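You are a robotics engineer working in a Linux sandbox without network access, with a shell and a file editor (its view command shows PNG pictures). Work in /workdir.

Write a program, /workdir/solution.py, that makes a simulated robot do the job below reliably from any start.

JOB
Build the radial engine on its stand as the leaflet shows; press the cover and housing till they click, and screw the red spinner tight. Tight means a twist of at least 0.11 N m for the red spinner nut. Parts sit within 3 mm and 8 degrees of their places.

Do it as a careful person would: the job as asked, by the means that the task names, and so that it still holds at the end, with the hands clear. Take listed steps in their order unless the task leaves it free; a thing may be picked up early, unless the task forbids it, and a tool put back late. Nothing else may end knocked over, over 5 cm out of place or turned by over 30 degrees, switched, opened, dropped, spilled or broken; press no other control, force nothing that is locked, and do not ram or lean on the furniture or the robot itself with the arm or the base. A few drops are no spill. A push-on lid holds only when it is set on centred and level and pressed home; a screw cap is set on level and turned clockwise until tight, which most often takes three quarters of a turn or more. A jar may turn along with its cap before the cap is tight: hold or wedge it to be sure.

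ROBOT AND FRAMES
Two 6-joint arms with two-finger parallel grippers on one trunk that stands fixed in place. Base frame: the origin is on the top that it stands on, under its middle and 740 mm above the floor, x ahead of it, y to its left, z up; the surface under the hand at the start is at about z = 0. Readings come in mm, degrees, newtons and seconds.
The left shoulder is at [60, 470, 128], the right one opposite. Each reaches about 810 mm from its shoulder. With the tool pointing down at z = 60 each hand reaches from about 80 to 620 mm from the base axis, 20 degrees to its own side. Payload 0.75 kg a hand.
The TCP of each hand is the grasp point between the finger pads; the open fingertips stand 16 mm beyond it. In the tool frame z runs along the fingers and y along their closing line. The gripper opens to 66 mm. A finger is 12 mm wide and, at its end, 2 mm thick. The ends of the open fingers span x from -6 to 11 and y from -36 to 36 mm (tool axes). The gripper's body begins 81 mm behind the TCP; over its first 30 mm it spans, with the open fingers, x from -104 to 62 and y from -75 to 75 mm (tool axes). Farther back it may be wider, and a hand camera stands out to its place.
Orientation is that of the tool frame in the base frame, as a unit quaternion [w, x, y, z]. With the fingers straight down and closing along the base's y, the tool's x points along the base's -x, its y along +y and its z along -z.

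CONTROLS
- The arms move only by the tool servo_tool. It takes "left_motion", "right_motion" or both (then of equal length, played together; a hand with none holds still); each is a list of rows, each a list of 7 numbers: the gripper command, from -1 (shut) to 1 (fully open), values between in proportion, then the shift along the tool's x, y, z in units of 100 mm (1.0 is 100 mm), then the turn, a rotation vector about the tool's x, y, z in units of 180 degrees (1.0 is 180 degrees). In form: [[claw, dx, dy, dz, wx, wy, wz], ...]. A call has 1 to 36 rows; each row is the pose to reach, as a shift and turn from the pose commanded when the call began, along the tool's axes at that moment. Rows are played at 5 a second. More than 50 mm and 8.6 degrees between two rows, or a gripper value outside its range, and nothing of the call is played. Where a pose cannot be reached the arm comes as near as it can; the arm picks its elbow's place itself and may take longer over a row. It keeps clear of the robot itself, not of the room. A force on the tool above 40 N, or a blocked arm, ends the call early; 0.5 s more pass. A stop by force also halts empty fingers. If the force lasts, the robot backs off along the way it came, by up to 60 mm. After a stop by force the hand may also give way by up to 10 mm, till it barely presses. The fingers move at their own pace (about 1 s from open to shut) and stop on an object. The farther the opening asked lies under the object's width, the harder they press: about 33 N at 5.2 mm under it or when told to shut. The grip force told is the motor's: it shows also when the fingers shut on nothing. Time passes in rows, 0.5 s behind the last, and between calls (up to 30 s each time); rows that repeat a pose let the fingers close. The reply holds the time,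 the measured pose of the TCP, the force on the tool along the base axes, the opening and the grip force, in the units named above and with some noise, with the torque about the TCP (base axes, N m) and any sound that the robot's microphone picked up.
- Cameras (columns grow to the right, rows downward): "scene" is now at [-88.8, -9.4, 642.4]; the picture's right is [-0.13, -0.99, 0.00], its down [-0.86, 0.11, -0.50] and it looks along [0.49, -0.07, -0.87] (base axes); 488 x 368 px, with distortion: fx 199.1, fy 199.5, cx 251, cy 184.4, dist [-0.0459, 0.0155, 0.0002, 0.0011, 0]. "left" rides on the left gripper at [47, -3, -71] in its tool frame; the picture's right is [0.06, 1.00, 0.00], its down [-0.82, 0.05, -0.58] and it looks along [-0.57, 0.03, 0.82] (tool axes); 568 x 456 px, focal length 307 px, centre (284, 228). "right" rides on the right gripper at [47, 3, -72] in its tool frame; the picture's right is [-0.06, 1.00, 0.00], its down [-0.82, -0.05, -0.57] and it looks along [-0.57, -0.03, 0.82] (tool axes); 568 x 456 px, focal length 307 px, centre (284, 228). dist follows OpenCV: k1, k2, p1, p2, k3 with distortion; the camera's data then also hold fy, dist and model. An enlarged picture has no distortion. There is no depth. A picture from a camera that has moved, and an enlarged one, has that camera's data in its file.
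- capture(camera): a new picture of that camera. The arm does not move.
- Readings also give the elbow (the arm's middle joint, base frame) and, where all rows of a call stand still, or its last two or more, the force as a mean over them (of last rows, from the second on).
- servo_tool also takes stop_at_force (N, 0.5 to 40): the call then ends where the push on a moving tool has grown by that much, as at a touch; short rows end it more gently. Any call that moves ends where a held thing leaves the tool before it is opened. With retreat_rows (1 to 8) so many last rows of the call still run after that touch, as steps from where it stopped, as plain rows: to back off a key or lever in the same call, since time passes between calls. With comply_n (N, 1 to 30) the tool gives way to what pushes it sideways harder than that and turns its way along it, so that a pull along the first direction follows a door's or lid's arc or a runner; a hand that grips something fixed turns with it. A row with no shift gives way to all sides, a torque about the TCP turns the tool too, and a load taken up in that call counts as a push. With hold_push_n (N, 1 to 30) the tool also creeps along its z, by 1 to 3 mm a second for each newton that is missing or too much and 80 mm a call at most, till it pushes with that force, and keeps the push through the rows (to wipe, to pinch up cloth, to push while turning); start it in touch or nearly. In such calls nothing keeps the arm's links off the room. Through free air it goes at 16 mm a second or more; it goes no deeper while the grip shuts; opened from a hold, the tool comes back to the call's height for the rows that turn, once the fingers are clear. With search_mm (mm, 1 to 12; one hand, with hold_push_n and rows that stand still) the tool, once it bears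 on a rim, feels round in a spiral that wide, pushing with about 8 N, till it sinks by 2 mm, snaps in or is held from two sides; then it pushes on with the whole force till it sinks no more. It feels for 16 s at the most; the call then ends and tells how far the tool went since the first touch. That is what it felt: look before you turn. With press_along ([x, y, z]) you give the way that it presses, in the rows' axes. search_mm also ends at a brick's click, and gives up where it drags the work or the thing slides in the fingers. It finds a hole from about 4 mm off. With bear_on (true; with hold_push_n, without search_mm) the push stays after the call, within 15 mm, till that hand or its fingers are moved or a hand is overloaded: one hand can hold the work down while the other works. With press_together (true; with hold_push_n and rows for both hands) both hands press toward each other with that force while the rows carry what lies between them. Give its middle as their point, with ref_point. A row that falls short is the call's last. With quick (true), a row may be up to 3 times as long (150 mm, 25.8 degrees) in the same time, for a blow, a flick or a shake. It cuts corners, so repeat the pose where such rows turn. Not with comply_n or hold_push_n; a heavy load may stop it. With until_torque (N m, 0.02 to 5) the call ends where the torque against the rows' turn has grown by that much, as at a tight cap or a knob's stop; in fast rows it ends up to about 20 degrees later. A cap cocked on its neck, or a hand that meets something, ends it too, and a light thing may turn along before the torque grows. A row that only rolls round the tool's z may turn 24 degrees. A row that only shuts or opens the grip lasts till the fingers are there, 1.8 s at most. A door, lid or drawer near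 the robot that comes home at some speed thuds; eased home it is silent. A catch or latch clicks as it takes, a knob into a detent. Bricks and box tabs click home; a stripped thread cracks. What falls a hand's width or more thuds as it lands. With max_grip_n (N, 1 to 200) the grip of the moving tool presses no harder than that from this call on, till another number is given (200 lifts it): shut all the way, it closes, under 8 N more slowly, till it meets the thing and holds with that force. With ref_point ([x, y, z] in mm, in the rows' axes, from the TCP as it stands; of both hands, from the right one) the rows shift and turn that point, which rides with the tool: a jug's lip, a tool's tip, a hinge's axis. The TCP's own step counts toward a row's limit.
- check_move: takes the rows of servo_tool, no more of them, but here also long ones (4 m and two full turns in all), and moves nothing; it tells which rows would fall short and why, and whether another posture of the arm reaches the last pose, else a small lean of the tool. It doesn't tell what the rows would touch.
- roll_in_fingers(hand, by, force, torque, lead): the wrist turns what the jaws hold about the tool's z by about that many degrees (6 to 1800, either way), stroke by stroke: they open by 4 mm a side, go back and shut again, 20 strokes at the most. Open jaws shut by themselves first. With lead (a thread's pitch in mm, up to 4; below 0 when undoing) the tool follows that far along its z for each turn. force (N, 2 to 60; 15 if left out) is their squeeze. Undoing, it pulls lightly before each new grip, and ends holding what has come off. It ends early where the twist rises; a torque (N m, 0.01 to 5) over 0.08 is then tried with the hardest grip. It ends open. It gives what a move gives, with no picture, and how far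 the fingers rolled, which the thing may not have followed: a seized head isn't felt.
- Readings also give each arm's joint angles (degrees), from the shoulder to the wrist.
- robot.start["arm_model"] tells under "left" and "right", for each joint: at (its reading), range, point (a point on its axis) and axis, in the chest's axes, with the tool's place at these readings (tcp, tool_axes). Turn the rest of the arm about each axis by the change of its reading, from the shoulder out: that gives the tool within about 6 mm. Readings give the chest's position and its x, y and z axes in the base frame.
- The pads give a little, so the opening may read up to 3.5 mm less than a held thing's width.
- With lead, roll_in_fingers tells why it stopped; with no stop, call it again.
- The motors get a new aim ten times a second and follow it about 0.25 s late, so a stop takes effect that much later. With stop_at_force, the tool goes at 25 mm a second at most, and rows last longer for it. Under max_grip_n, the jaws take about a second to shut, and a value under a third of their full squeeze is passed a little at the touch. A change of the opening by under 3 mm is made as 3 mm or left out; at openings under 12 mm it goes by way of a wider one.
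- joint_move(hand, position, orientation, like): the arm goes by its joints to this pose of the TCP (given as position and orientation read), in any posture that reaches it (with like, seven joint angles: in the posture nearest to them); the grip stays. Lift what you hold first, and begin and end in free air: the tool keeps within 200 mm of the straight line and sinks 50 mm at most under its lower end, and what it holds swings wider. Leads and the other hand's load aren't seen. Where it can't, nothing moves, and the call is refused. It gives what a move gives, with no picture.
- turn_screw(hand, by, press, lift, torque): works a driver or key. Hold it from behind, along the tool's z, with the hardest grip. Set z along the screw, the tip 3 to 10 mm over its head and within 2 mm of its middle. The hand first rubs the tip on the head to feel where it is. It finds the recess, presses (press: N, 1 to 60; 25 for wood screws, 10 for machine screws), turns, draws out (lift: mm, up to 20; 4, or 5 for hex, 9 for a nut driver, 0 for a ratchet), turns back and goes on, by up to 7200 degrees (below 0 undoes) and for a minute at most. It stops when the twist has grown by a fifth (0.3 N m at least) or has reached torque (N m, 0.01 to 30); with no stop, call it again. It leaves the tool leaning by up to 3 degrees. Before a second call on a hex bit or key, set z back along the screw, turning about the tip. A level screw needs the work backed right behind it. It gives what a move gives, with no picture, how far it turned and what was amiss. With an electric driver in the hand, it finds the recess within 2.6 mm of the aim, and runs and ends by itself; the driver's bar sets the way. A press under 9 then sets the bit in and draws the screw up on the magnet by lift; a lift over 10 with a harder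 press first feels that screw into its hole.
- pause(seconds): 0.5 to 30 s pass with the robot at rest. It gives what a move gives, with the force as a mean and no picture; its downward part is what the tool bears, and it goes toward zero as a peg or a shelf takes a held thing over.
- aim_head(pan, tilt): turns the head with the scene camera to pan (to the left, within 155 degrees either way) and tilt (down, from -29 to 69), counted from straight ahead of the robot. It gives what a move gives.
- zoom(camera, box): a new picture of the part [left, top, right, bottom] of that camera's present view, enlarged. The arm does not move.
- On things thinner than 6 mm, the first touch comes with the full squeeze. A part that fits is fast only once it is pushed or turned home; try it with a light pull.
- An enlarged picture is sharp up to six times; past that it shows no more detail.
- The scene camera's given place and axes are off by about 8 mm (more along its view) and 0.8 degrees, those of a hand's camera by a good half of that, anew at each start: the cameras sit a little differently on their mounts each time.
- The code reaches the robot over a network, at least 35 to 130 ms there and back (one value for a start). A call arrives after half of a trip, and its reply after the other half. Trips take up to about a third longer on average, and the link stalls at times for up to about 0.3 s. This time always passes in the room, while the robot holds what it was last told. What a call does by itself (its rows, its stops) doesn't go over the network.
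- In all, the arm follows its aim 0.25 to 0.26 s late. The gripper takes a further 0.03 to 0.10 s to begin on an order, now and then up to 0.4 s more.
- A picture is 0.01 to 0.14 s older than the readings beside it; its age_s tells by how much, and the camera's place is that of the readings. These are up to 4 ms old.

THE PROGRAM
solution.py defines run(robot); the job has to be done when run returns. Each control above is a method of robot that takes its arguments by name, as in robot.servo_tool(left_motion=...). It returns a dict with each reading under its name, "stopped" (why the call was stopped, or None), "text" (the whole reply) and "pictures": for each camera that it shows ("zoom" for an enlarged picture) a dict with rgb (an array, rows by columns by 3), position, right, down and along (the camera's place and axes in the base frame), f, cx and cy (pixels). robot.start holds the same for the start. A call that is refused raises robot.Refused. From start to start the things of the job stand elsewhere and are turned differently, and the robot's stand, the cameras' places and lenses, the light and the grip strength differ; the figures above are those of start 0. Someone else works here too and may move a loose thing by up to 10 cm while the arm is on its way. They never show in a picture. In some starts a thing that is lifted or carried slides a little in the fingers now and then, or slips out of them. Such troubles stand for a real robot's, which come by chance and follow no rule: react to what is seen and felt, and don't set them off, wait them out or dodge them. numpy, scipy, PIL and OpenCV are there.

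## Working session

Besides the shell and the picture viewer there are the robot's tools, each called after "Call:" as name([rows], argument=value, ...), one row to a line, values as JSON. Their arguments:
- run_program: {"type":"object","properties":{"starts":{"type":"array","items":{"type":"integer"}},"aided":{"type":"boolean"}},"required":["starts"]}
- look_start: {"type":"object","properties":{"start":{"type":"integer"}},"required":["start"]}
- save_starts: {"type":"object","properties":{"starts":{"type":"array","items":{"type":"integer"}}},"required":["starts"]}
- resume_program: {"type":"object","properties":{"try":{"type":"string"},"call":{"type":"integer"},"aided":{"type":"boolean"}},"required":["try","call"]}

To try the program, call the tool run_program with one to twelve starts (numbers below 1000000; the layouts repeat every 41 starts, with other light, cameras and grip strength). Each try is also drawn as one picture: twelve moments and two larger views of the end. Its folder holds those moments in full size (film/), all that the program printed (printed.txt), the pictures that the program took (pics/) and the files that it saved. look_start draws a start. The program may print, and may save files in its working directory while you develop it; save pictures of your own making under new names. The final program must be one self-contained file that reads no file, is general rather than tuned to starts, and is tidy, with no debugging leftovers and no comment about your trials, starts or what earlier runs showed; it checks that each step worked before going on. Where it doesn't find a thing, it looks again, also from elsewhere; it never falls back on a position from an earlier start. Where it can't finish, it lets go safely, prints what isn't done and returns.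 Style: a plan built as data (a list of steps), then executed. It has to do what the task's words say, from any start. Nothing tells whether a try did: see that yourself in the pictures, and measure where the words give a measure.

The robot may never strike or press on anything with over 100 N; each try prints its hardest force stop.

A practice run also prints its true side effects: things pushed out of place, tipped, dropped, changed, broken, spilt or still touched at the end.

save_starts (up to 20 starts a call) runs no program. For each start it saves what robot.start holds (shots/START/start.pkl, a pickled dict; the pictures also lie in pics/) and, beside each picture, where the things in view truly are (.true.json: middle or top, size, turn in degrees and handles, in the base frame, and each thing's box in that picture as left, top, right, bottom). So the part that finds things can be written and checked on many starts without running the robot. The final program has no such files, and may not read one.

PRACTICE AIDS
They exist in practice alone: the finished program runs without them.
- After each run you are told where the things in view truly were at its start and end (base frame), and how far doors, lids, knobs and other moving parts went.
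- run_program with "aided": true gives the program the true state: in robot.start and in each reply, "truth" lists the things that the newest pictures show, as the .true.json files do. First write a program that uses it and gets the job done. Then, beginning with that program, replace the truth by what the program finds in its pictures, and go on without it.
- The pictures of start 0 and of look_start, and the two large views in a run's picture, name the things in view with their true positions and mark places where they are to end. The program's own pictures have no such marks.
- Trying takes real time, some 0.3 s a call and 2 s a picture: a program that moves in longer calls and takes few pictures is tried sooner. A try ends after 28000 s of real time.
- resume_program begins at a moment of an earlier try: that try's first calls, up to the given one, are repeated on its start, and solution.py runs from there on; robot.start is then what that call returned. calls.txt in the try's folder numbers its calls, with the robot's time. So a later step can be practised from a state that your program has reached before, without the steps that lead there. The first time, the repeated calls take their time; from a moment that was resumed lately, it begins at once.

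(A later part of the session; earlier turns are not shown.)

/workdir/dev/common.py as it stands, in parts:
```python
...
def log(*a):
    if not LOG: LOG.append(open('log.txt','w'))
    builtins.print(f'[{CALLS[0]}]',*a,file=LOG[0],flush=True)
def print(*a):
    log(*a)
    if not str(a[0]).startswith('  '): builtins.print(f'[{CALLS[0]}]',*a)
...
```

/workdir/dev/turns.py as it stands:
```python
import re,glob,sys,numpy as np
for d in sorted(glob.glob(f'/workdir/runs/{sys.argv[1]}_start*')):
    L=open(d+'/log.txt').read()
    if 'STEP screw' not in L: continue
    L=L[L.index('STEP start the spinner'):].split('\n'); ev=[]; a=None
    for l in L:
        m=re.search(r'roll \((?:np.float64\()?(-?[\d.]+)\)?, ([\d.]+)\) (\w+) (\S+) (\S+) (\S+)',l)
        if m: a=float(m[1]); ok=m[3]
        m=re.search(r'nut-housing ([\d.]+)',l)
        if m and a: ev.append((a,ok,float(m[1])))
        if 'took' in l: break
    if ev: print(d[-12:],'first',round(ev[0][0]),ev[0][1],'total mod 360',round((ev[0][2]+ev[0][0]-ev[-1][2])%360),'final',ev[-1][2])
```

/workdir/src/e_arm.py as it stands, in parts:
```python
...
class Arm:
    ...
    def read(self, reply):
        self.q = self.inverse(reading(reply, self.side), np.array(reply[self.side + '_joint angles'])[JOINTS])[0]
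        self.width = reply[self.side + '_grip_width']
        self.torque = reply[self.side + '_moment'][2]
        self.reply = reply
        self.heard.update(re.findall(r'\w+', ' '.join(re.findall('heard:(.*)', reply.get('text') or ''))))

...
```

Call:
run_program(starts=[454,455,456,457,458,459,460,461,462,463,464,465], aided=true)

```text
start 454: the program ran to its end; ended at 1179 s after 870 calls; force stops 0; side effects: none; picture: runs/060_start454/film.png
truly, at the start (base frame, mm): finned cylinder middle [330.0, 456.0, 16.0], turned -57.0 degrees; finned cylinder middle [462.0, 324.0, 18.0], turned -105.0 degrees; finned cylinder middle [354.0, 238.0, 18.0], turned 157.0 degrees; finned cylinder middle [473.0, 448.0, 17.0], turned 89.0 degrees; finned cylinder middle [528.0, 329.0, 16.0], turned 76.0 degrees; finned cylinder middle [342.0, 149.0, 18.0], turned -123.0 degrees; finned cylinder middle [222.0, 312.0, 18.0], turned 75.0 degrees; planet gear middle [481.0, 54.0, 12.0], turned 84.0 degrees; planet gear middle [323.0, -399.0, 12.0], turned 138.0 degrees; planet gear middle [323.0, -243.0, 12.0], turned -125.0 degrees; wooden propeller middle [176.0, -316.0, 7.0], turned -91.0 degrees; crankcase cover middle [420.0, -198.0, 18.0], turned -117.0 degrees; blue gear housing middle [427.0, -344.0, 37.0], turned -101.0 degrees; red spinner nut middle [277.0, 250.0, 21.0], turned -138.0 degrees; engine stand middle [372.0, 15.0, 40.0], turned -90.0 degrees; cream work board middle [355.0, 15.0, 3.0], turned -90.0 degrees
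truly, at the end (base frame, mm): finned cylinder middle [315.0, 43.0, 58.0], turned 154.0 degrees; finned cylinder middle [409.0, 65.0, 58.0], turned 52.0 degrees; finned cylinder middle [315.0, -10.0, 58.0], turned -154.0 degrees; finned cylinder middle [433.0, 17.0, 58.0], turned 1.0 degrees; finned cylinder middle [357.0, 77.0, 58.0], turned 104.0 degrees; finned cylinder middle [357.0, -44.0, 58.0], turned -103.0 degrees; finned cylinder middle [409.0, -32.0, 58.0], turned -52.0 degrees; wooden propeller middle [371.0, 16.0, 127.0], turned -92.0 degrees; crankcase cover middle [371.0, 16.0, 80.0], turned -2.0 degrees; blue gear housing middle [371.0, 16.0, 110.0], turned -28.0 degrees; red spinner nut middle [371.0, 16.0, 150.0], turned 35.0 degrees; putty pack middle [309.0, -655.0, 14.0], turned -90.0 degrees; grass pack middle [241.0, -655.0, 12.0], turned -91.0 degrees; red tray middle [300.0, 665.0, 14.0], turned -90.0 degrees; pigment set middle [171.0, -668.0, 17.0], turned -92.0 degrees; address label middle [330.0, -810.0, 75.0], turned -90.0 degrees
[837] The spinner took 0.16 N m.
[870] The engine is built.
[870] end t 1179.4 real 2373

start 455: the program ran to its end; ended at 1266 s after 1014 calls; force stops 0; side effects: none; picture: runs/060_start455/film.png
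truly, at the start (base frame, mm): finned cylinder middle [538.0, 364.0, 16.0], turned 163.0 degrees; finned cylinder middle [508.0, 436.0, 17.0], turned 108.0 degrees; finned cylinder middle [413.0, 204.0, 18.0], turned -143.0 degrees; finned cylinder middle [382.0, 363.0, 18.0], turned -166.0 degrees; finned cylinder middle [331.0, 286.0, 18.0], turned -18.0 degrees; finned cylinder middle [341.0, 172.0, 18.0], turned 73.0 degrees; finned cylinder middle [243.0, 363.0, 18.0], turned 142.0 degrees; planet gear middle [344.0, -107.0, 12.0], turned -44.0 degrees; planet gear middle [485.0, -283.0, 12.0], turned -131.0 degrees; planet gear middle [381.0, -337.0, 12.0], turned 159.0 degrees; wooden propeller middle [244.0, -371.0, 12.0], turned 84.0 degrees; crankcase cover middle [445.0, -190.0, 18.0], turned -90.0 degrees; blue gear housing middle [499.0, -369.0, 37.0], turned -123.0 degrees; red spinner nut middle [213.0, 264.0, 21.0], turned -16.0 degrees; engine stand middle [372.0, 15.0, 40.0], turned -90.0 degrees; cream work board middle [355.0, 15.0, 3.0], turned -90.0 degrees
truly, at the end (base frame, mm): finned cylinder middle [315.0, -11.0, 58.0], turned -155.0 degrees; finned cylinder middle [410.0, -33.0, 58.0], turned -51.0 degrees; finned cylinder middle [433.0, 14.0, 58.0], turned -1.0 degrees; finned cylinder middle [411.0, 63.0, 58.0], turned 50.0 degrees; finned cylinder middle [358.0, 76.0, 58.0], turned 102.0 degrees; finned cylinder middle [316.0, 43.0, 58.0], turned 154.0 degrees; finned cylinder middle [357.0, -45.0, 58.0], turned -104.0 degrees; wooden propeller middle [371.0, 15.0, 127.0], turned -94.0 degrees; crankcase cover middle [371.0, 15.0, 80.0], turned -3.0 degrees; blue gear housing middle [371.0, 15.0, 110.0], turned -113.0 degrees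; red spinner nut middle [371.0, 15.0, 150.0], turned 171.0 degrees; grass pack middle [241.0, -655.0, 12.0], turned -91.0 degrees; putty pack middle [309.0, -655.0, 14.0], turned -90.0 degrees; red tray middle [300.0, 665.0, 14.0], turned -90.0 degrees; pigment set middle [171.0, -668.0, 17.0], turned -92.0 degrees; address label middle [330.0, -810.0, 75.0], turned -90.0 degrees
[490] Trouble: the gear is not in the fingers.
[490] failed: fit gear 3
[706] Trouble: the housing does not find its way in.
[706] failed: set the housing on
[716] put down housing [236.52 108.8    5.     0.     0.    59.28]
[979] The spinner took 0.15 N m.
[1014] The engine is built.
[1014] end t 1265.7 real 2397

start 456: the program ran to its end; ended at 1152 s after 892 calls; force stops 0; side effects: none; picture: runs/060_start456/film.png
truly, at the start (base frame, mm): finned cylinder middle [456.0, 349.0, 18.0], turned 71.0 degrees; finned cylinder middle [318.0, 259.0, 18.0], turned -85.0 degrees; finned cylinder middle [483.0, 205.0, 18.0], turned 122.0 degrees; finned cylinder middle [376.0, 274.0, 18.0], turned 112.0 degrees; finned cylinder middle [524.0, 356.0, 17.0], turned -129.0 degrees; finned cylinder middle [415.0, 173.0, 18.0], turned -90.0 degrees; finned cylinder middle [303.0, 415.0, 18.0], turned -24.0 degrees; planet gear middle [379.0, 141.0, 12.0], turned 167.0 degrees; planet gear middle [326.0, -255.0, 12.0], turned -136.0 degrees; planet gear middle [448.0, -272.0, 12.0], turned 160.0 degrees; wooden propeller middle [242.0, -64.0, 12.0], turned -85.0 degrees; crankcase cover middle [367.0, -157.0, 18.0], turned -47.0 degrees; blue gear housing middle [481.0, -401.0, 37.0], turned 163.0 degrees; red spinner nut middle [132.0, 72.0, 16.0], turned -69.0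 degrees; engine stand middle [372.0, 15.0, 40.0], turned -90.0 degrees; cream work board middle [355.0, 15.0, 3.0], turned -90.0 degrees
truly, at the end (base frame, mm): finned cylinder middle [359.0, -44.0, 58.0], turned -104.0 degrees; finned cylinder middle [317.0, 43.0, 58.0], turned 154.0 degrees; finned cylinder middle [317.0, -11.0, 58.0], turned -154.0 degrees; finned cylinder middle [411.0, -33.0, 58.0], turned -51.0 degrees; finned cylinder middle [360.0, 76.0, 58.0], turned 102.0 degrees; finned cylinder middle [435.0, 15.0, 58.0], turned 0.0 degrees; finned cylinder middle [412.0, 64.0, 58.0], turned 50.0 degrees; wooden propeller middle [373.0, 15.0, 127.0], turned 86.0 degrees; crankcase cover middle [373.0, 16.0, 80.0], turned 177.0 degrees; blue gear housing middle [373.0, 16.0, 110.0], turned 101.0 degrees; red spinner nut middle [373.0, 16.0, 150.0], turned 58.0 degrees; grass pack middle [241.0, -655.0, 12.0], turned -91.0 degrees; putty pack middle [309.0, -655.0, 14.0], turned -90.0 degrees; red tray middle [300.0, 665.0, 14.0], turned -90.0 degrees; pigment set middle [171.0, -668.0, 17.0], turned -92.0 degrees; address label middle [330.0, -810.0, 75.0], turned -90.0 degrees
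[873] The spinner took 0.15 N m.
[892] The engine is built.
[892] end t 1152.2 real 2330

start 457: the program ran to its end; ended at 1143 s after 849 calls; force stops 0; side effects: none; picture: runs/060_start457/film.png
truly, at the start (base frame, mm): finned cylinder middle [501.0, 333.0, 18.0], turned -122.0 degrees; finned cylinder middle [359.0, 426.0, 18.0], turned -48.0 degrees; finned cylinder middle [463.0, 183.0, 18.0], turned -84.0 degrees; finned cylinder middle [358.0, 298.0, 18.0], turned 119.0 degrees; finned cylinder middle [489.0, 453.0, 16.0], turned 138.0 degrees; finned cylinder middle [394.0, 181.0, 18.0], turned 2.0 degrees; finned cylinder middle [280.0, 429.0, 18.0], turned 101.0 degrees; planet gear middle [485.0, 76.0, 12.0], turned -135.0 degrees; planet gear middle [315.0, -301.0, 12.0], turned -63.0 degrees; wooden propeller middle [236.0, -181.0, 12.0], turned 21.0 degrees; crankcase cover middle [440.0, -166.0, 18.0], turned 39.0 degrees; blue gear housing middle [412.0, -311.0, 37.0], turned 149.0 degrees; red spinner nut middle [203.0, 128.0, 21.0], turned 106.0 degrees; engine stand middle [372.0, 15.0, 40.0], turned -90.0 degrees; cream work board middle [355.0, 15.0, 3.0], turned -90.0 degrees; radial engine leaflet middle [639.0, 6.0, 133.0], turned -90.0 degrees
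truly, at the end (base frame, mm): finned cylinder middle [359.0, -44.0, 58.0], turned -103.0 degrees; finned cylinder middle [317.0, -10.0, 58.0], turned -154.0 degrees; finned cylinder middle [316.0, 43.0, 58.0], turned 154.0 degrees; finned cylinder middle [434.0, 16.0, 58.0], turned -1.0 degrees; finned cylinder middle [411.0, 65.0, 58.0], turned 51.0 degrees; finned cylinder middle [359.0, 77.0, 58.0], turned 103.0 degrees; finned cylinder middle [411.0, -32.0, 58.0], turned -51.0 degrees; wooden propeller middle [372.0, 16.0, 127.0], turned -93.0 degrees; crankcase cover middle [372.0, 17.0, 80.0], turned 88.0 degrees; blue gear housing middle [372.0, 17.0, 110.0], turned 109.0 degrees; red spinner nut middle [372.0, 17.0, 150.0], turned -132.0 degrees; grass pack middle [241.0, -655.0, 12.0], turned -91.0 degrees; putty pack middle [309.0, -655.0, 14.0], turned -90.0 degrees; red tray middle [300.0, 665.0, 14.0], turned -90.0 degrees; pigment set middle [171.0, -668.0, 17.0], turned -92.0 degrees; address label middle [330.0, -810.0, 75.0], turned -90.0 degrees
[812] The spinner took 0.17 N m.
[849] The engine is built.
[849] end t 1142.7 real 2361

start 458: the program ran to its end; ended at 1330 s after 970 calls; force stops 0; side effects: none; picture: runs/060_start458/film.png
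truly, at the start (base frame, mm): finned cylinder middle [528.0, 323.0, 16.0], turned 54.0 degrees; finned cylinder middle [501.0, 458.0, 16.0], turned -76.0 degrees; finned cylinder middle [469.0, 151.0, 18.0], turned -33.0 degrees; finned cylinder middle [340.0, 453.0, 16.0], turned 143.0 degrees; finned cylinder middle [423.0, 361.0, 18.0], turned -174.0 degrees; finned cylinder middle [385.0, 159.0, 18.0], turned -108.0 degrees; finned cylinder middle [250.0, 144.0, 18.0], turned 150.0 degrees; planet gear middle [504.0, -48.0, 12.0], turned -136.0 degrees; planet gear middle [389.0, -260.0, 12.0], turned 6.0 degrees; planet gear middle [372.0, -344.0, 12.0], turned 52.0 degrees; planet gear middle [351.0, -398.0, 12.0], turned -172.0 degrees; wooden propeller middle [189.0, -264.0, 12.0], turned 127.0 degrees; crankcase cover middle [445.0, -190.0, 18.0], turned -90.0 degrees; blue gear housing middle [528.0, -327.0, 36.0], turned -117.0 degrees; red spinner nut middle [226.0, 263.0, 21.0], turned -26.0 degrees; engine stand middle [372.0, 15.0, 40.0], turned -90.0 degrees
truly, at the end (base frame, mm): finned cylinder middle [358.0, 76.0, 58.0], turned 103.0 degrees; finned cylinder middle [358.0, -45.0, 58.0], turned -103.0 degrees; finned cylinder middle [411.0, 64.0, 58.0], turned 51.0 degrees; finned cylinder middle [317.0, -11.0, 58.0], turned -155.0 degrees; finned cylinder middle [317.0, 42.0, 58.0], turned 154.0 degrees; finned cylinder middle [411.0, -33.0, 58.0], turned -51.0 degrees; wooden propeller middle [373.0, 16.0, 127.0], turned 91.0 degrees; crankcase cover middle [372.0, 15.0, 80.0], turned -2.0 degrees; blue gear housing middle [372.0, 15.0, 110.0], turned 142.0 degrees; red spinner nut middle [372.0, 15.0, 150.0], turned 58.0 degrees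; grass pack middle [241.0, -655.0, 12.0], turned -91.0 degrees; putty pack middle [309.0, -655.0, 14.0], turned -90.0 degrees; pigment set middle [171.0, -668.0, 17.0], turned -92.0 degrees; red tray middle [300.0, 665.0, 14.0], turned -90.0 degrees; address label middle [330.0, -810.0, 75.0], turned -90.0 degrees; wheel set middle [100.0, -668.0, 15.0], turned -90.0 degrees
[573] Trouble: the housing is not where it was.
[573] failed: set the housing on
[741] Trouble: the spinner has turned in the fingers.
[741] failed: start the spinner on its thread
[754] put down spinner [235.75 164.47   5.     0.     0.     0.48]
[935] The spinner took 0.16 N m.
[970] The engine is built.
[970] end t 1329.6 real 2477

start 459: the program ran to its end; ended at 1172 s after 851 calls; force stops 0; side effects: none; picture: runs/060_start459/film.png
truly, at the start (base frame, mm): finned cylinder middle [493.0, 461.0, 16.0], turned -66.0 degrees; finned cylinder middle [315.0, 293.0, 18.0], turned 46.0 degrees; finned cylinder middle [448.0, 171.0, 18.0], turned 22.0 degrees; finned cylinder middle [354.0, 420.0, 18.0], turned 25.0 degrees; finned cylinder middle [583.0, 383.0, 13.0], turned -134.0 degrees; finned cylinder middle [497.0, 109.0, 18.0], turned -91.0 degrees; finned cylinder middle [70.0, 174.0, 13.0], turned -131.0 degrees; planet gear middle [330.0, 172.0, 12.0], turned 17.0 degrees; planet gear middle [359.0, -384.0, 12.0], turned -154.0 degrees; planet gear middle [533.0, -244.0, 7.0], turned 73.0 degrees; planet gear middle [312.0, -349.0, 12.0], turned 124.0 degrees; wooden propeller middle [197.0, -212.0, 12.0], turned -58.0 degrees; crankcase cover middle [430.0, -205.0, 18.0], turned -179.0 degrees; blue gear housing middle [455.0, -404.0, 37.0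], turned -131.0 degrees; red spinner nut middle [249.0, 105.0, 21.0], turned -154.0 degrees; engine stand middle [372.0, 15.0, 40.0], turned -90.0 degrees
truly, at the end (base frame, mm): finned cylinder middle [359.0, -45.0, 58.0], turned -102.0 degrees; finned cylinder middle [410.0, 64.0, 58.0], turned 52.0 degrees; finned cylinder middle [316.0, -12.0, 58.0], turned -154.0 degrees; finned cylinder middle [358.0, 76.0, 58.0], turned 103.0 degrees; finned cylinder middle [411.0, -33.0, 58.0], turned -51.0 degrees; finned cylinder middle [316.0, 42.0, 58.0], turned 154.0 degrees; wooden propeller middle [371.0, 16.0, 127.0], turned 94.0 degrees; crankcase cover middle [372.0, 15.0, 80.0], turned -92.0 degrees; blue gear housing middle [372.0, 15.0, 110.0], turned 173.0 degrees; red spinner nut middle [372.0, 15.0, 150.0], turned -13.0 degrees; grass pack middle [241.0, -655.0, 12.0], turned -91.0 degrees; putty pack middle [309.0, -655.0, 14.0], turned -90.0 degrees; red tray middle [300.0, 665.0, 14.0], turned -90.0 degrees; pigment set middle [171.0, -668.0, 17.0], turned -92.0 degrees; address label middle [330.0, -810.0, 75.0], turned -90.0 degrees; wheel set middle [100.0, -668.0, 15.0], turned -90.0 degrees
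[170] Trouble: the cylinder is not where it was.
[170] failed: fit cylinder 4
[816] The spinner took 0.21 N m.
[851] The engine is built.
[851] end t 1171.6 real 2300

start 460: the program ran to its end; ended at 1187 s after 864 calls; force stops 0; side effects: none; picture: runs/060_start460/film.png
truly, at the start (base frame, mm): finned cylinder middle [314.0, 447.0, 17.0], turned 137.0 degrees; finned cylinder middle [499.0, 288.0, 18.0], turned 26.0 degrees; finned cylinder middle [453.0, 163.0, 18.0], turned -13.0 degrees; finned cylinder middle [346.0, 366.0, 18.0], turned 125.0 degrees; finned cylinder middle [452.0, 409.0, 18.0], turned -15.0 degrees; finned cylinder middle [452.0, 226.0, 18.0], turned -26.0 degrees; finned cylinder middle [311.0, 210.0, 18.0], turned -148.0 degrees; planet gear middle [336.0, -130.0, 12.0], turned 31.0 degrees; planet gear middle [364.0, -391.0, 12.0], turned 108.0 degrees; planet gear middle [348.0, -264.0, 12.0], turned -90.0 degrees; planet gear middle [396.0, -344.0, 12.0], turned -171.0 degrees; wooden propeller middle [205.0, -229.0, 12.0], turned -23.0 degrees; crankcase cover middle [445.0, -190.0, 18.0], turned -90.0 degrees; blue gear housing middle [503.0, -313.0, 37.0], turned -21.0 degrees; red spinner nut middle [184.0, -42.0, 19.0], turned -153.0 degrees; engine stand middle [372.0, 15.0, 40.0], turned -90.0 degrees
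truly, at the end (base frame, mm): finned cylinder middle [317.0, 43.0, 58.0], turned 154.0 degrees; finned cylinder middle [358.0, -45.0, 58.0], turned -103.0 degrees; finned cylinder middle [434.0, 15.0, 58.0], turned -1.0 degrees; finned cylinder middle [317.0, -11.0, 58.0], turned -154.0 degrees; finned cylinder middle [359.0, 76.0, 58.0], turned 103.0 degrees; finned cylinder middle [411.0, 64.0, 58.0], turned 51.0 degrees; finned cylinder middle [411.0, -33.0, 58.0], turned -52.0 degrees; wooden propeller middle [372.0, 15.0, 127.0], turned -91.0 degrees; crankcase cover middle [372.0, 16.0, 80.0], turned -2.0 degrees; blue gear housing middle [372.0, 16.0, 110.0], turned -13.0 degrees; red spinner nut middle [372.0, 16.0, 150.0], turned -18.0 degrees; grass pack middle [241.0, -655.0, 12.0], turned -91.0 degrees; putty pack middle [309.0, -655.0, 14.0], turned -90.0 degrees; red tray middle [300.0, 665.0, 14.0], turned -90.0 degrees; pigment set middle [171.0, -668.0, 17.0], turned -92.0 degrees; address label middle [330.0, -810.0, 75.0], turned -90.0 degrees
[827] The spinner took 0.14 N m.
[864] The engine is built.
[864] end t 1187.2 real 2344

start 461: the program ran to its end; ended at 1236 s after 923 calls; force stops 0; side effects: none; picture: runs/060_start461/film.png
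truly, at the start (base frame, mm): finned cylinder middle [465.0, 292.0, 18.0], turned 180.0 degrees; finned cylinder middle [504.0, 421.0, 18.0], turned -43.0 degrees; finned cylinder middle [496.0, 206.0, 18.0], turned 93.0 degrees; finned cylinder middle [428.0, 383.0, 18.0], turned 139.0 degrees; finned cylinder middle [326.0, 243.0, 18.0], turned -115.0 degrees; finned cylinder middle [402.0, 180.0, 18.0], turned 74.0 degrees; finned cylinder middle [199.0, 148.0, 18.0], turned -151.0 degrees; planet gear middle [460.0, -109.0, 12.0], turned 86.0 degrees; planet gear middle [312.0, -402.0, 12.0], turned 112.0 degrees; planet gear middle [452.0, -401.0, 12.0], turned 127.0 degrees; wooden propeller middle [227.0, -374.0, 12.0], turned -107.0 degrees; crankcase cover middle [445.0, -190.0, 18.0], turned -90.0 degrees; blue gear housing middle [340.0, -239.0, 37.0], turned 86.0 degrees; red spinner nut middle [225.0, 383.0, 21.0], turned 86.0 degrees; engine stand middle [372.0, 15.0, 40.0], turned -90.0 degrees; cream work board middle [355.0, 15.0, 3.0], turned -90.0 degrees
truly, at the end (base frame, mm): finned cylinder middle [316.0, -9.0, 58.0], turned -156.0 degrees; finned cylinder middle [360.0, 78.0, 58.0], turned 102.0 degrees; finned cylinder middle [357.0, -43.0, 58.0], turned -104.0 degrees; finned cylinder middle [434.0, 15.0, 58.0], turned -2.0 degrees; finned cylinder middle [317.0, 45.0, 58.0], turned 153.0 degrees; finned cylinder middle [412.0, 65.0, 58.0], turned 50.0 degrees; finned cylinder middle [410.0, -33.0, 58.0], turned -53.0 degrees; wooden propeller middle [373.0, 17.0, 127.0], turned -92.0 degrees; crankcase cover middle [372.0, 17.0, 80.0], turned -4.0 degrees; blue gear housing middle [372.0, 17.0, 110.0], turned 51.0 degrees; red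 spinner nut middle [372.0, 17.0, 150.0], turned 120.0 degrees; grass pack middle [241.0, -655.0, 12.0], turned -91.0 degrees; putty pack middle [309.0, -655.0, 14.0], turned -90.0 degrees; pigment set middle [171.0, -668.0, 17.0], turned -92.0 degrees; red tray middle [300.0, 665.0, 14.0], turned -90.0 degrees; address label middle [330.0, -810.0, 75.0], turned -90.0 degrees
[145] Trouble: the cylinder is not where it was.
[145] failed: fit cylinder 3
[890] The spinner took 0.15 N m.
[923] The engine is built.
[923] end t 1235.6 real 2472

start 462: the program ran to its end; ended at 1115 s after 845 calls; force stops 0; side effects: none; picture: runs/060_start462/film.png
truly, at the start (base frame, mm): finned cylinder middle [517.0, 438.0, 17.0], turned -90.0 degrees; finned cylinder middle [312.0, 269.0, 18.0], turned 54.0 degrees; finned cylinder middle [327.0, 189.0, 18.0], turned -107.0 degrees; finned cylinder middle [462.0, 297.0, 18.0], turned -39.0 degrees; finned cylinder middle [454.0, 423.0, 18.0], turned 111.0 degrees; finned cylinder middle [395.0, 199.0, 18.0], turned -169.0 degrees; finned cylinder middle [236.0, 237.0, 18.0], turned 135.0 degrees; planet gear middle [326.0, -160.0, 12.0], turned -45.0 degrees; planet gear middle [519.0, -341.0, 12.0], turned 62.0 degrees; planet gear middle [339.0, -404.0, 12.0], turned 43.0 degrees; planet gear middle [532.0, -301.0, 7.0], turned -71.0 degrees; wooden propeller middle [180.0, -21.0, 10.0], turned -67.0 degrees; crankcase cover middle [439.0, -210.0, 18.0], turned 23.0 degrees; blue gear housing middle [429.0, -422.0, 36.0], turned -9.0 degrees; red spinner nut middle [236.0, 457.0, 18.0], turned -75.0 degrees; engine stand middle [372.0, 15.0, 40.0], turned -90.0 degrees
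truly, at the end (base frame, mm): finned cylinder middle [357.0, 76.0, 58.0], turned 102.0 degrees; finned cylinder middle [315.0, 42.0, 58.0], turned 154.0 degrees; finned cylinder middle [410.0, 64.0, 58.0], turned 51.0 degrees; finned cylinder middle [433.0, 16.0, 58.0], turned 0.0 degrees; finned cylinder middle [410.0, -33.0, 58.0], turned -52.0 degrees; finned cylinder middle [315.0, -11.0, 58.0], turned -154.0 degrees; finned cylinder middle [357.0, -45.0, 58.0], turned -103.0 degrees; wooden propeller middle [370.0, 15.0, 127.0], turned 87.0 degrees; crankcase cover middle [371.0, 15.0, 80.0], turned 88.0 degrees; blue gear housing middle [371.0, 15.0, 110.0], turned -38.0 degrees; red spinner nut middle [371.0, 15.0, 150.0], turned -50.0 degrees; grass pack middle [241.0, -655.0, 12.0], turned -91.0 degrees; putty pack middle [309.0, -655.0, 14.0], turned -90.0 degrees; red tray middle [300.0, 665.0, 14.0], turned -90.0 degrees; pigment set middle [171.0, -668.0, 17.0], turned -92.0 degrees; address label middle [330.0, -810.0, 75.0], turned -90.0 degrees
[812] The spinner took 0.12 N m.
[845] The engine is built.
[845] end t 1114.6 real 2188

start 463: the program ran to its end; ended at 1224 s after 910 calls; force stops 0; side effects: none; picture: runs/060_start463/film.png
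truly, at the start (base frame, mm): finned cylinder middle [442.0, 267.0, 18.0], turned -16.0 degrees; finned cylinder middle [504.0, 378.0, 18.0], turned -173.0 degrees; finned cylinder middle [457.0, 159.0, 18.0], turned -60.0 degrees; finned cylinder middle [324.0, 457.0, 13.0], turned 2.0 degrees; finned cylinder middle [404.0, 331.0, 18.0], turned 18.0 degrees; finned cylinder middle [330.0, 212.0, 18.0], turned -136.0 degrees; finned cylinder middle [243.0, 91.0, 18.0], turned -103.0 degrees; planet gear middle [317.0, -118.0, 12.0], turned 44.0 degrees; planet gear middle [360.0, -378.0, 12.0], turned 38.0 degrees; planet gear middle [415.0, -422.0, 9.0], turned 69.0 degrees; planet gear middle [417.0, -382.0, 12.0], turned -83.0 degrees; wooden propeller middle [197.0, -255.0, 12.0], turned -116.0 degrees; crankcase cover middle [463.0, -149.0, 18.0], turned 78.0 degrees; blue gear housing middle [429.0, -272.0, 37.0], turned -104.0 degrees; red spinner nut middle [230.0, -59.0, 21.0], turned 25.0 degrees; engine stand middle [372.0, 15.0, 40.0], turned -90.0 degrees
truly, at the end (base frame, mm): finned cylinder middle [433.0, 15.0, 58.0], turned 0.0 degrees; finned cylinder middle [358.0, 76.0, 58.0], turned 102.0 degrees; finned cylinder middle [357.0, -45.0, 58.0], turned -103.0 degrees; finned cylinder middle [316.0, 42.0, 58.0], turned 154.0 degrees; finned cylinder middle [410.0, 64.0, 58.0], turned 51.0 degrees; finned cylinder middle [410.0, -33.0, 58.0], turned -51.0 degrees; finned cylinder middle [316.0, -12.0, 58.0], turned -155.0 degrees; wooden propeller middle [372.0, 15.0, 127.0], turned 89.0 degrees; crankcase cover middle [371.0, 15.0, 80.0], turned 178.0 degrees; blue gear housing middle [371.0, 15.0, 110.0], turned -78.0 degrees; red spinner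 nut middle [371.0, 15.0, 150.0], turned 168.0 degrees; grass pack middle [241.0, -655.0, 12.0], turned -91.0 degrees; putty pack middle [309.0, -655.0, 14.0], turned -90.0 degrees; red tray middle [300.0, 665.0, 14.0], turned -90.0 degrees; pigment set middle [171.0, -668.0, 17.0], turned -92.0 degrees; address label middle [330.0, -810.0, 75.0], turned -90.0 degrees
[467] Trouble: the right arm stopped on its way.
[467] failed: fit gear 2
[590] put down gear [239.66 100.73   5.     0.     0.    40.45]
[877] The spinner took 0.18 N m.
[910] The engine is built.
[910] end t 1223.7 real 2405

start 464: the program ran to its end; ended at 1259 s after 900 calls; force stops 0; side effects: none; picture: runs/060_start464/film.png
truly, at the start (base frame, mm): finned cylinder middle [447.0, 347.0, 18.0], turned -93.0 degrees; finned cylinder middle [507.0, 321.0, 18.0], turned 82.0 degrees; finned cylinder middle [365.0, -128.0, 18.0], turned -102.0 degrees; finned cylinder middle [387.0, 454.0, 15.0], turned 0.0 degrees; finned cylinder middle [327.0, 300.0, 18.0], turned -26.0 degrees; finned cylinder middle [383.0, 159.0, 18.0], turned 65.0 degrees; finned cylinder middle [277.0, 417.0, 18.0], turned -146.0 degrees; planet gear middle [493.0, -31.0, 12.0], turned 63.0 degrees; planet gear middle [314.0, -201.0, 12.0], turned 8.0 degrees; planet gear middle [476.0, -402.0, 12.0], turned 51.0 degrees; planet gear middle [462.0, -350.0, 12.0], turned -4.0 degrees; wooden propeller middle [181.0, -259.0, 10.0], turned 84.0 degrees; crankcase cover middle [445.0, -190.0, 18.0], turned -90.0 degrees; blue gear housing middle [377.0, -428.0, 35.0], turned 18.0 degrees; red spinner nut middle [230.0, -89.0, 21.0], turned -76.0 degrees; engine stand middle [372.0, 15.0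, 40.0], turned -90.0 degrees
truly, at the end (base frame, mm): finned cylinder middle [316.0, 43.0, 58.0], turned 154.0 degrees; finned cylinder middle [410.0, -33.0, 58.0], turned -52.0 degrees; finned cylinder middle [357.0, -45.0, 58.0], turned -103.0 degrees; finned cylinder middle [410.0, 64.0, 58.0], turned 51.0 degrees; finned cylinder middle [358.0, 76.0, 58.0], turned 102.0 degrees; finned cylinder middle [315.0, -11.0, 58.0], turned -154.0 degrees; wooden propeller middle [372.0, 16.0, 127.0], turned -90.0 degrees; crankcase cover middle [372.0, 16.0, 80.0], turned -3.0 degrees; blue gear housing middle [372.0, 16.0, 110.0], turned 12.0 degrees; red spinner nut middle [372.0, 16.0, 150.0], turned 57.0 degrees; putty pack middle [309.0, -655.0, 14.0], turned -90.0 degrees; grass pack middle [241.0, -655.0, 12.0], turned -91.0 degrees; red tray middle [300.0, 665.0, 14.0], turned -90.0 degrees; address label middle [330.0, -810.0, 75.0], turned -90.0 degrees; pigment set middle [171.0, -668.0, 17.0], turned -92.0 degrees; label feeder middle [356.0, -810.0, 38.0], turned -90.0 degrees
[706] put down spinner [224.93  16.01   5.     0.     0.    18.77]
[865] The spinner took 0.13 N m.
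[900] The engine is built.
[900] end t 1259.3 real 2463

start 465: the program ran to its end; ended at 1102 s after 849 calls; force stops 0; side effects: none; picture: runs/060_start465/film.png
truly, at the start (base frame, mm): finned cylinder middle [430.0, 447.0, 17.0], turned -146.0 degrees; finned cylinder middle [330.0, 261.0, 18.0], turned 178.0 degrees; finned cylinder middle [446.0, 139.0, 18.0], turned 149.0 degrees; finned cylinder middle [341.0, 333.0, 18.0], turned 96.0 degrees; finned cylinder middle [497.0, 414.0, 18.0], turned 77.0 degrees; finned cylinder middle [417.0, 217.0, 18.0], turned 151.0 degrees; finned cylinder middle [304.0, 423.0, 18.0], turned 151.0 degrees; planet gear middle [441.0, -107.0, 12.0], turned 69.0 degrees; planet gear middle [328.0, -273.0, 12.0], turned 54.0 degrees; planet gear middle [402.0, -361.0, 12.0], turned -21.0 degrees; planet gear middle [387.0, -295.0, 12.0], turned -12.0 degrees; wooden propeller middle [210.0, -275.0, 12.0], turned -62.0 degrees; crankcase cover middle [445.0, -190.0, 18.0], turned -90.0 degrees; blue gear housing middle [478.0, -371.0, 37.0], turned 158.0 degrees; red spinner nut middle [195.0, 93.0, 21.0], turned -55.0 degrees; engine stand middle [372.0, 15.0, 40.0], turned -90.0 degrees
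truly, at the end (base frame, mm): finned cylinder middle [410.0, -34.0, 58.0], turned -52.0 degrees; finned cylinder middle [411.0, 64.0, 58.0], turned 51.0 degrees; finned cylinder middle [316.0, -11.0, 58.0], turned -155.0 degrees; finned cylinder middle [359.0, 76.0, 58.0], turned 102.0 degrees; finned cylinder middle [316.0, 43.0, 58.0], turned 154.0 degrees; finned cylinder middle [434.0, 15.0, 58.0], turned -1.0 degrees; finned cylinder middle [358.0, -45.0, 58.0], turned -103.0 degrees; wooden propeller middle [372.0, 15.0, 127.0], turned 89.0 degrees; crankcase cover middle [372.0, 15.0, 80.0], turned -2.0 degrees; blue gear housing middle [372.0, 15.0, 110.0], turned 101.0 degrees; red spinner nut middle [372.0, 15.0, 150.0], turned 90.0 degrees; putty pack middle [309.0, -655.0, 14.0], turned -90.0 degrees; grass pack middle [241.0, -655.0, 12.0], turned -91.0 degrees; red tray middle [300.0, 665.0, 14.0], turned -90.0 degrees; pigment set middle [171.0, -668.0, 17.0], turned -92.0 degrees; address label middle [330.0, -810.0, 75.0], turned -90.0 degrees
[94] Trouble: the cylinder is not where it was.
[94] failed: fit cylinder 2
[830] The spinner took 0.14 N m.
[849] The engine is built.
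[849] end t 1101.5 real 2231
```

```bash
cd /workdir && python3 - <<'E'
import glob,re,collections
D=collections.defaultdict(list)
for f in sorted(glob.glob('runs/060*/log.txt')):
    for m in re.finditer(r'EMPTY (\w+) (\d) (\d+) ([\d.]+) (.*)',open(f).read()):
        D[m[1]].append((float(m[4]),m[3],m[5]))
for k,v in D.items():
    v.sort(reverse=True); print(k,len(v),[x[0] for x in v[:14]],v[:2])
E
python3 dev/turns.py 060
```

```text
cylinder 72 [0.24, 0.24, 0.23, 0.23, 0.22, 0.22, 0.22, 0.22, 0.21, 0.21, 0.21, 0.21, 0.21, 0.2] [(0.24, '70', '[-1.2  4.   2.2  2.1  0.1  0.2]'), (0.24, '70', '[ 0.2  4.2  1.5  1.9 -2.2  0.1]')]
cover 24 [0.23, 0.23, 0.23, 0.23, 0.23, 0.22, 0.22, 0.22, 0.22, 0.21, 0.21, 0.21, 0.21, 0.21] [(0.23, '70', '[-1.1  0.6 -0.5 -0.6 -1.3 -2.5]'), (0.23, '0', '[-0.2  0.   1.3 -7.2 -5.4 -3.7]')]
gear 48 [0.16, 0.14, 0.13, 0.13, 0.12, 0.12, 0.12, 0.12, 0.12, 0.11, 0.11, 0.11, 0.11, 0.11] [(0.16, '70', '[-2.7 -3.3  6.7  1.8  0.2  5.8]'), (0.14, '0', '[-3.  -6.4 -2.3  0.8 -1.1 -3.9]')]
housing 24 [0.52, 0.51, 0.49, 0.49, 0.49, 0.48, 0.44, 0.35, 0.34, 0.32, 0.31, 0.31, 0.31, 0.3] [(0.52, '70', '[-9.   1.1  3.7  0.   0.7  0.1]'), (0.51, '70', '[-8.7  1.2  3.3  0.5 -0.3  1.4]')]
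propeller 24 [0.43, 0.42, 0.41, 0.4, 0.38, 0.38, 0.37, 0.36, 0.35, 0.33, 0.33, 0.32, 0.32, 0.32] [(0.43, '70', '[ -0.1  -3.7  -8.3 -18.9   1.   -0.2]'), (0.42, '70', '[  0.1  -2.8 -12.2 -11.3  -0.6   0.7]')]
spinner 24 [0.5, 0.49, 0.48, 0.44, 0.43, 0.42, 0.41, 0.41, 0.41, 0.41, 0.4, 0.4, 0.39, 0.39] [(0.5, '0', '[ 0.4  2.5 -9.   5.8  3.   2.5]'), (0.49, '70', '[  0.9   0.4 -11.4   1.  -13.4  -2.2]')]
060_start454 first 20 True total mod 360 72 final 63.0
060_start455 first 20 True total mod 360 72 final 284.0
060_start456 first 20 True total mod 360 72 final 317.0
060_start457 first 20 True total mod 360 73 final 118.0
060_start458 first 20 True total mod 360 72 final 276.0
060_start459 first 20 True total mod 360 74 final 174.0
060_start460 first 20 True total mod 360 73 final 355.0
060_start461 first 20 True total mod 360 73 final 68.0
060_start462 first 20 True total mod 360 72 final 348.0
060_start463 first 20 True total mod 360 73 final 246.0
060_start464 first 20 True total mod 360 72 final 45.0
060_start465 first 20 True total mod 360 72 final 350.0
```

```bash
cd /workdir && ls && wc -l src/*.py && cat mk.sh && grep -n "FAIR" src/*.py
```

```text
__pycache__
dev
final_050.py
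final_053.py
log.txt
m.jpg
m.png
m0.png
m1.png
m2.png
m3.png
m4.png
mk.sh
pans
pics
runs
shots
solution.py
src
src_041
src_043
src_047
src_048
src_049
src_052
start0
   97 src/a_poses.py
   95 src/b_shapes.py
   70 src/c_models.py
  212 src/d_match.py
  230 src/e_arm.py
  128 src/f_parts.py
   85 src/g_survey.py
  615 src/h_job.py
   44 src/y_plan.py
 1576 total
#!/bin/bash
cd /workdir; cat src/[a-y]_*.py dev/common.py "$@" > solution.py
src/d_match.py:3:POOR, FAIR, GOOD = .4, .5, .64    # shares of an outline that the edges in a picture meet
src/g_survey.py:64:            if share > FAIR:
src/h_job.py:118:        if share > FAIR:
src/h_job.py:152:            if share > FAIR:
src/h_job.py:180:            if share > FAIR:
src/h_job.py:201:        if share < FAIR:
src/h_job.py:225:        return inv(self.stand) @ found if share > FAIR else None
src/h_job.py:239:            if share < FAIR:
```

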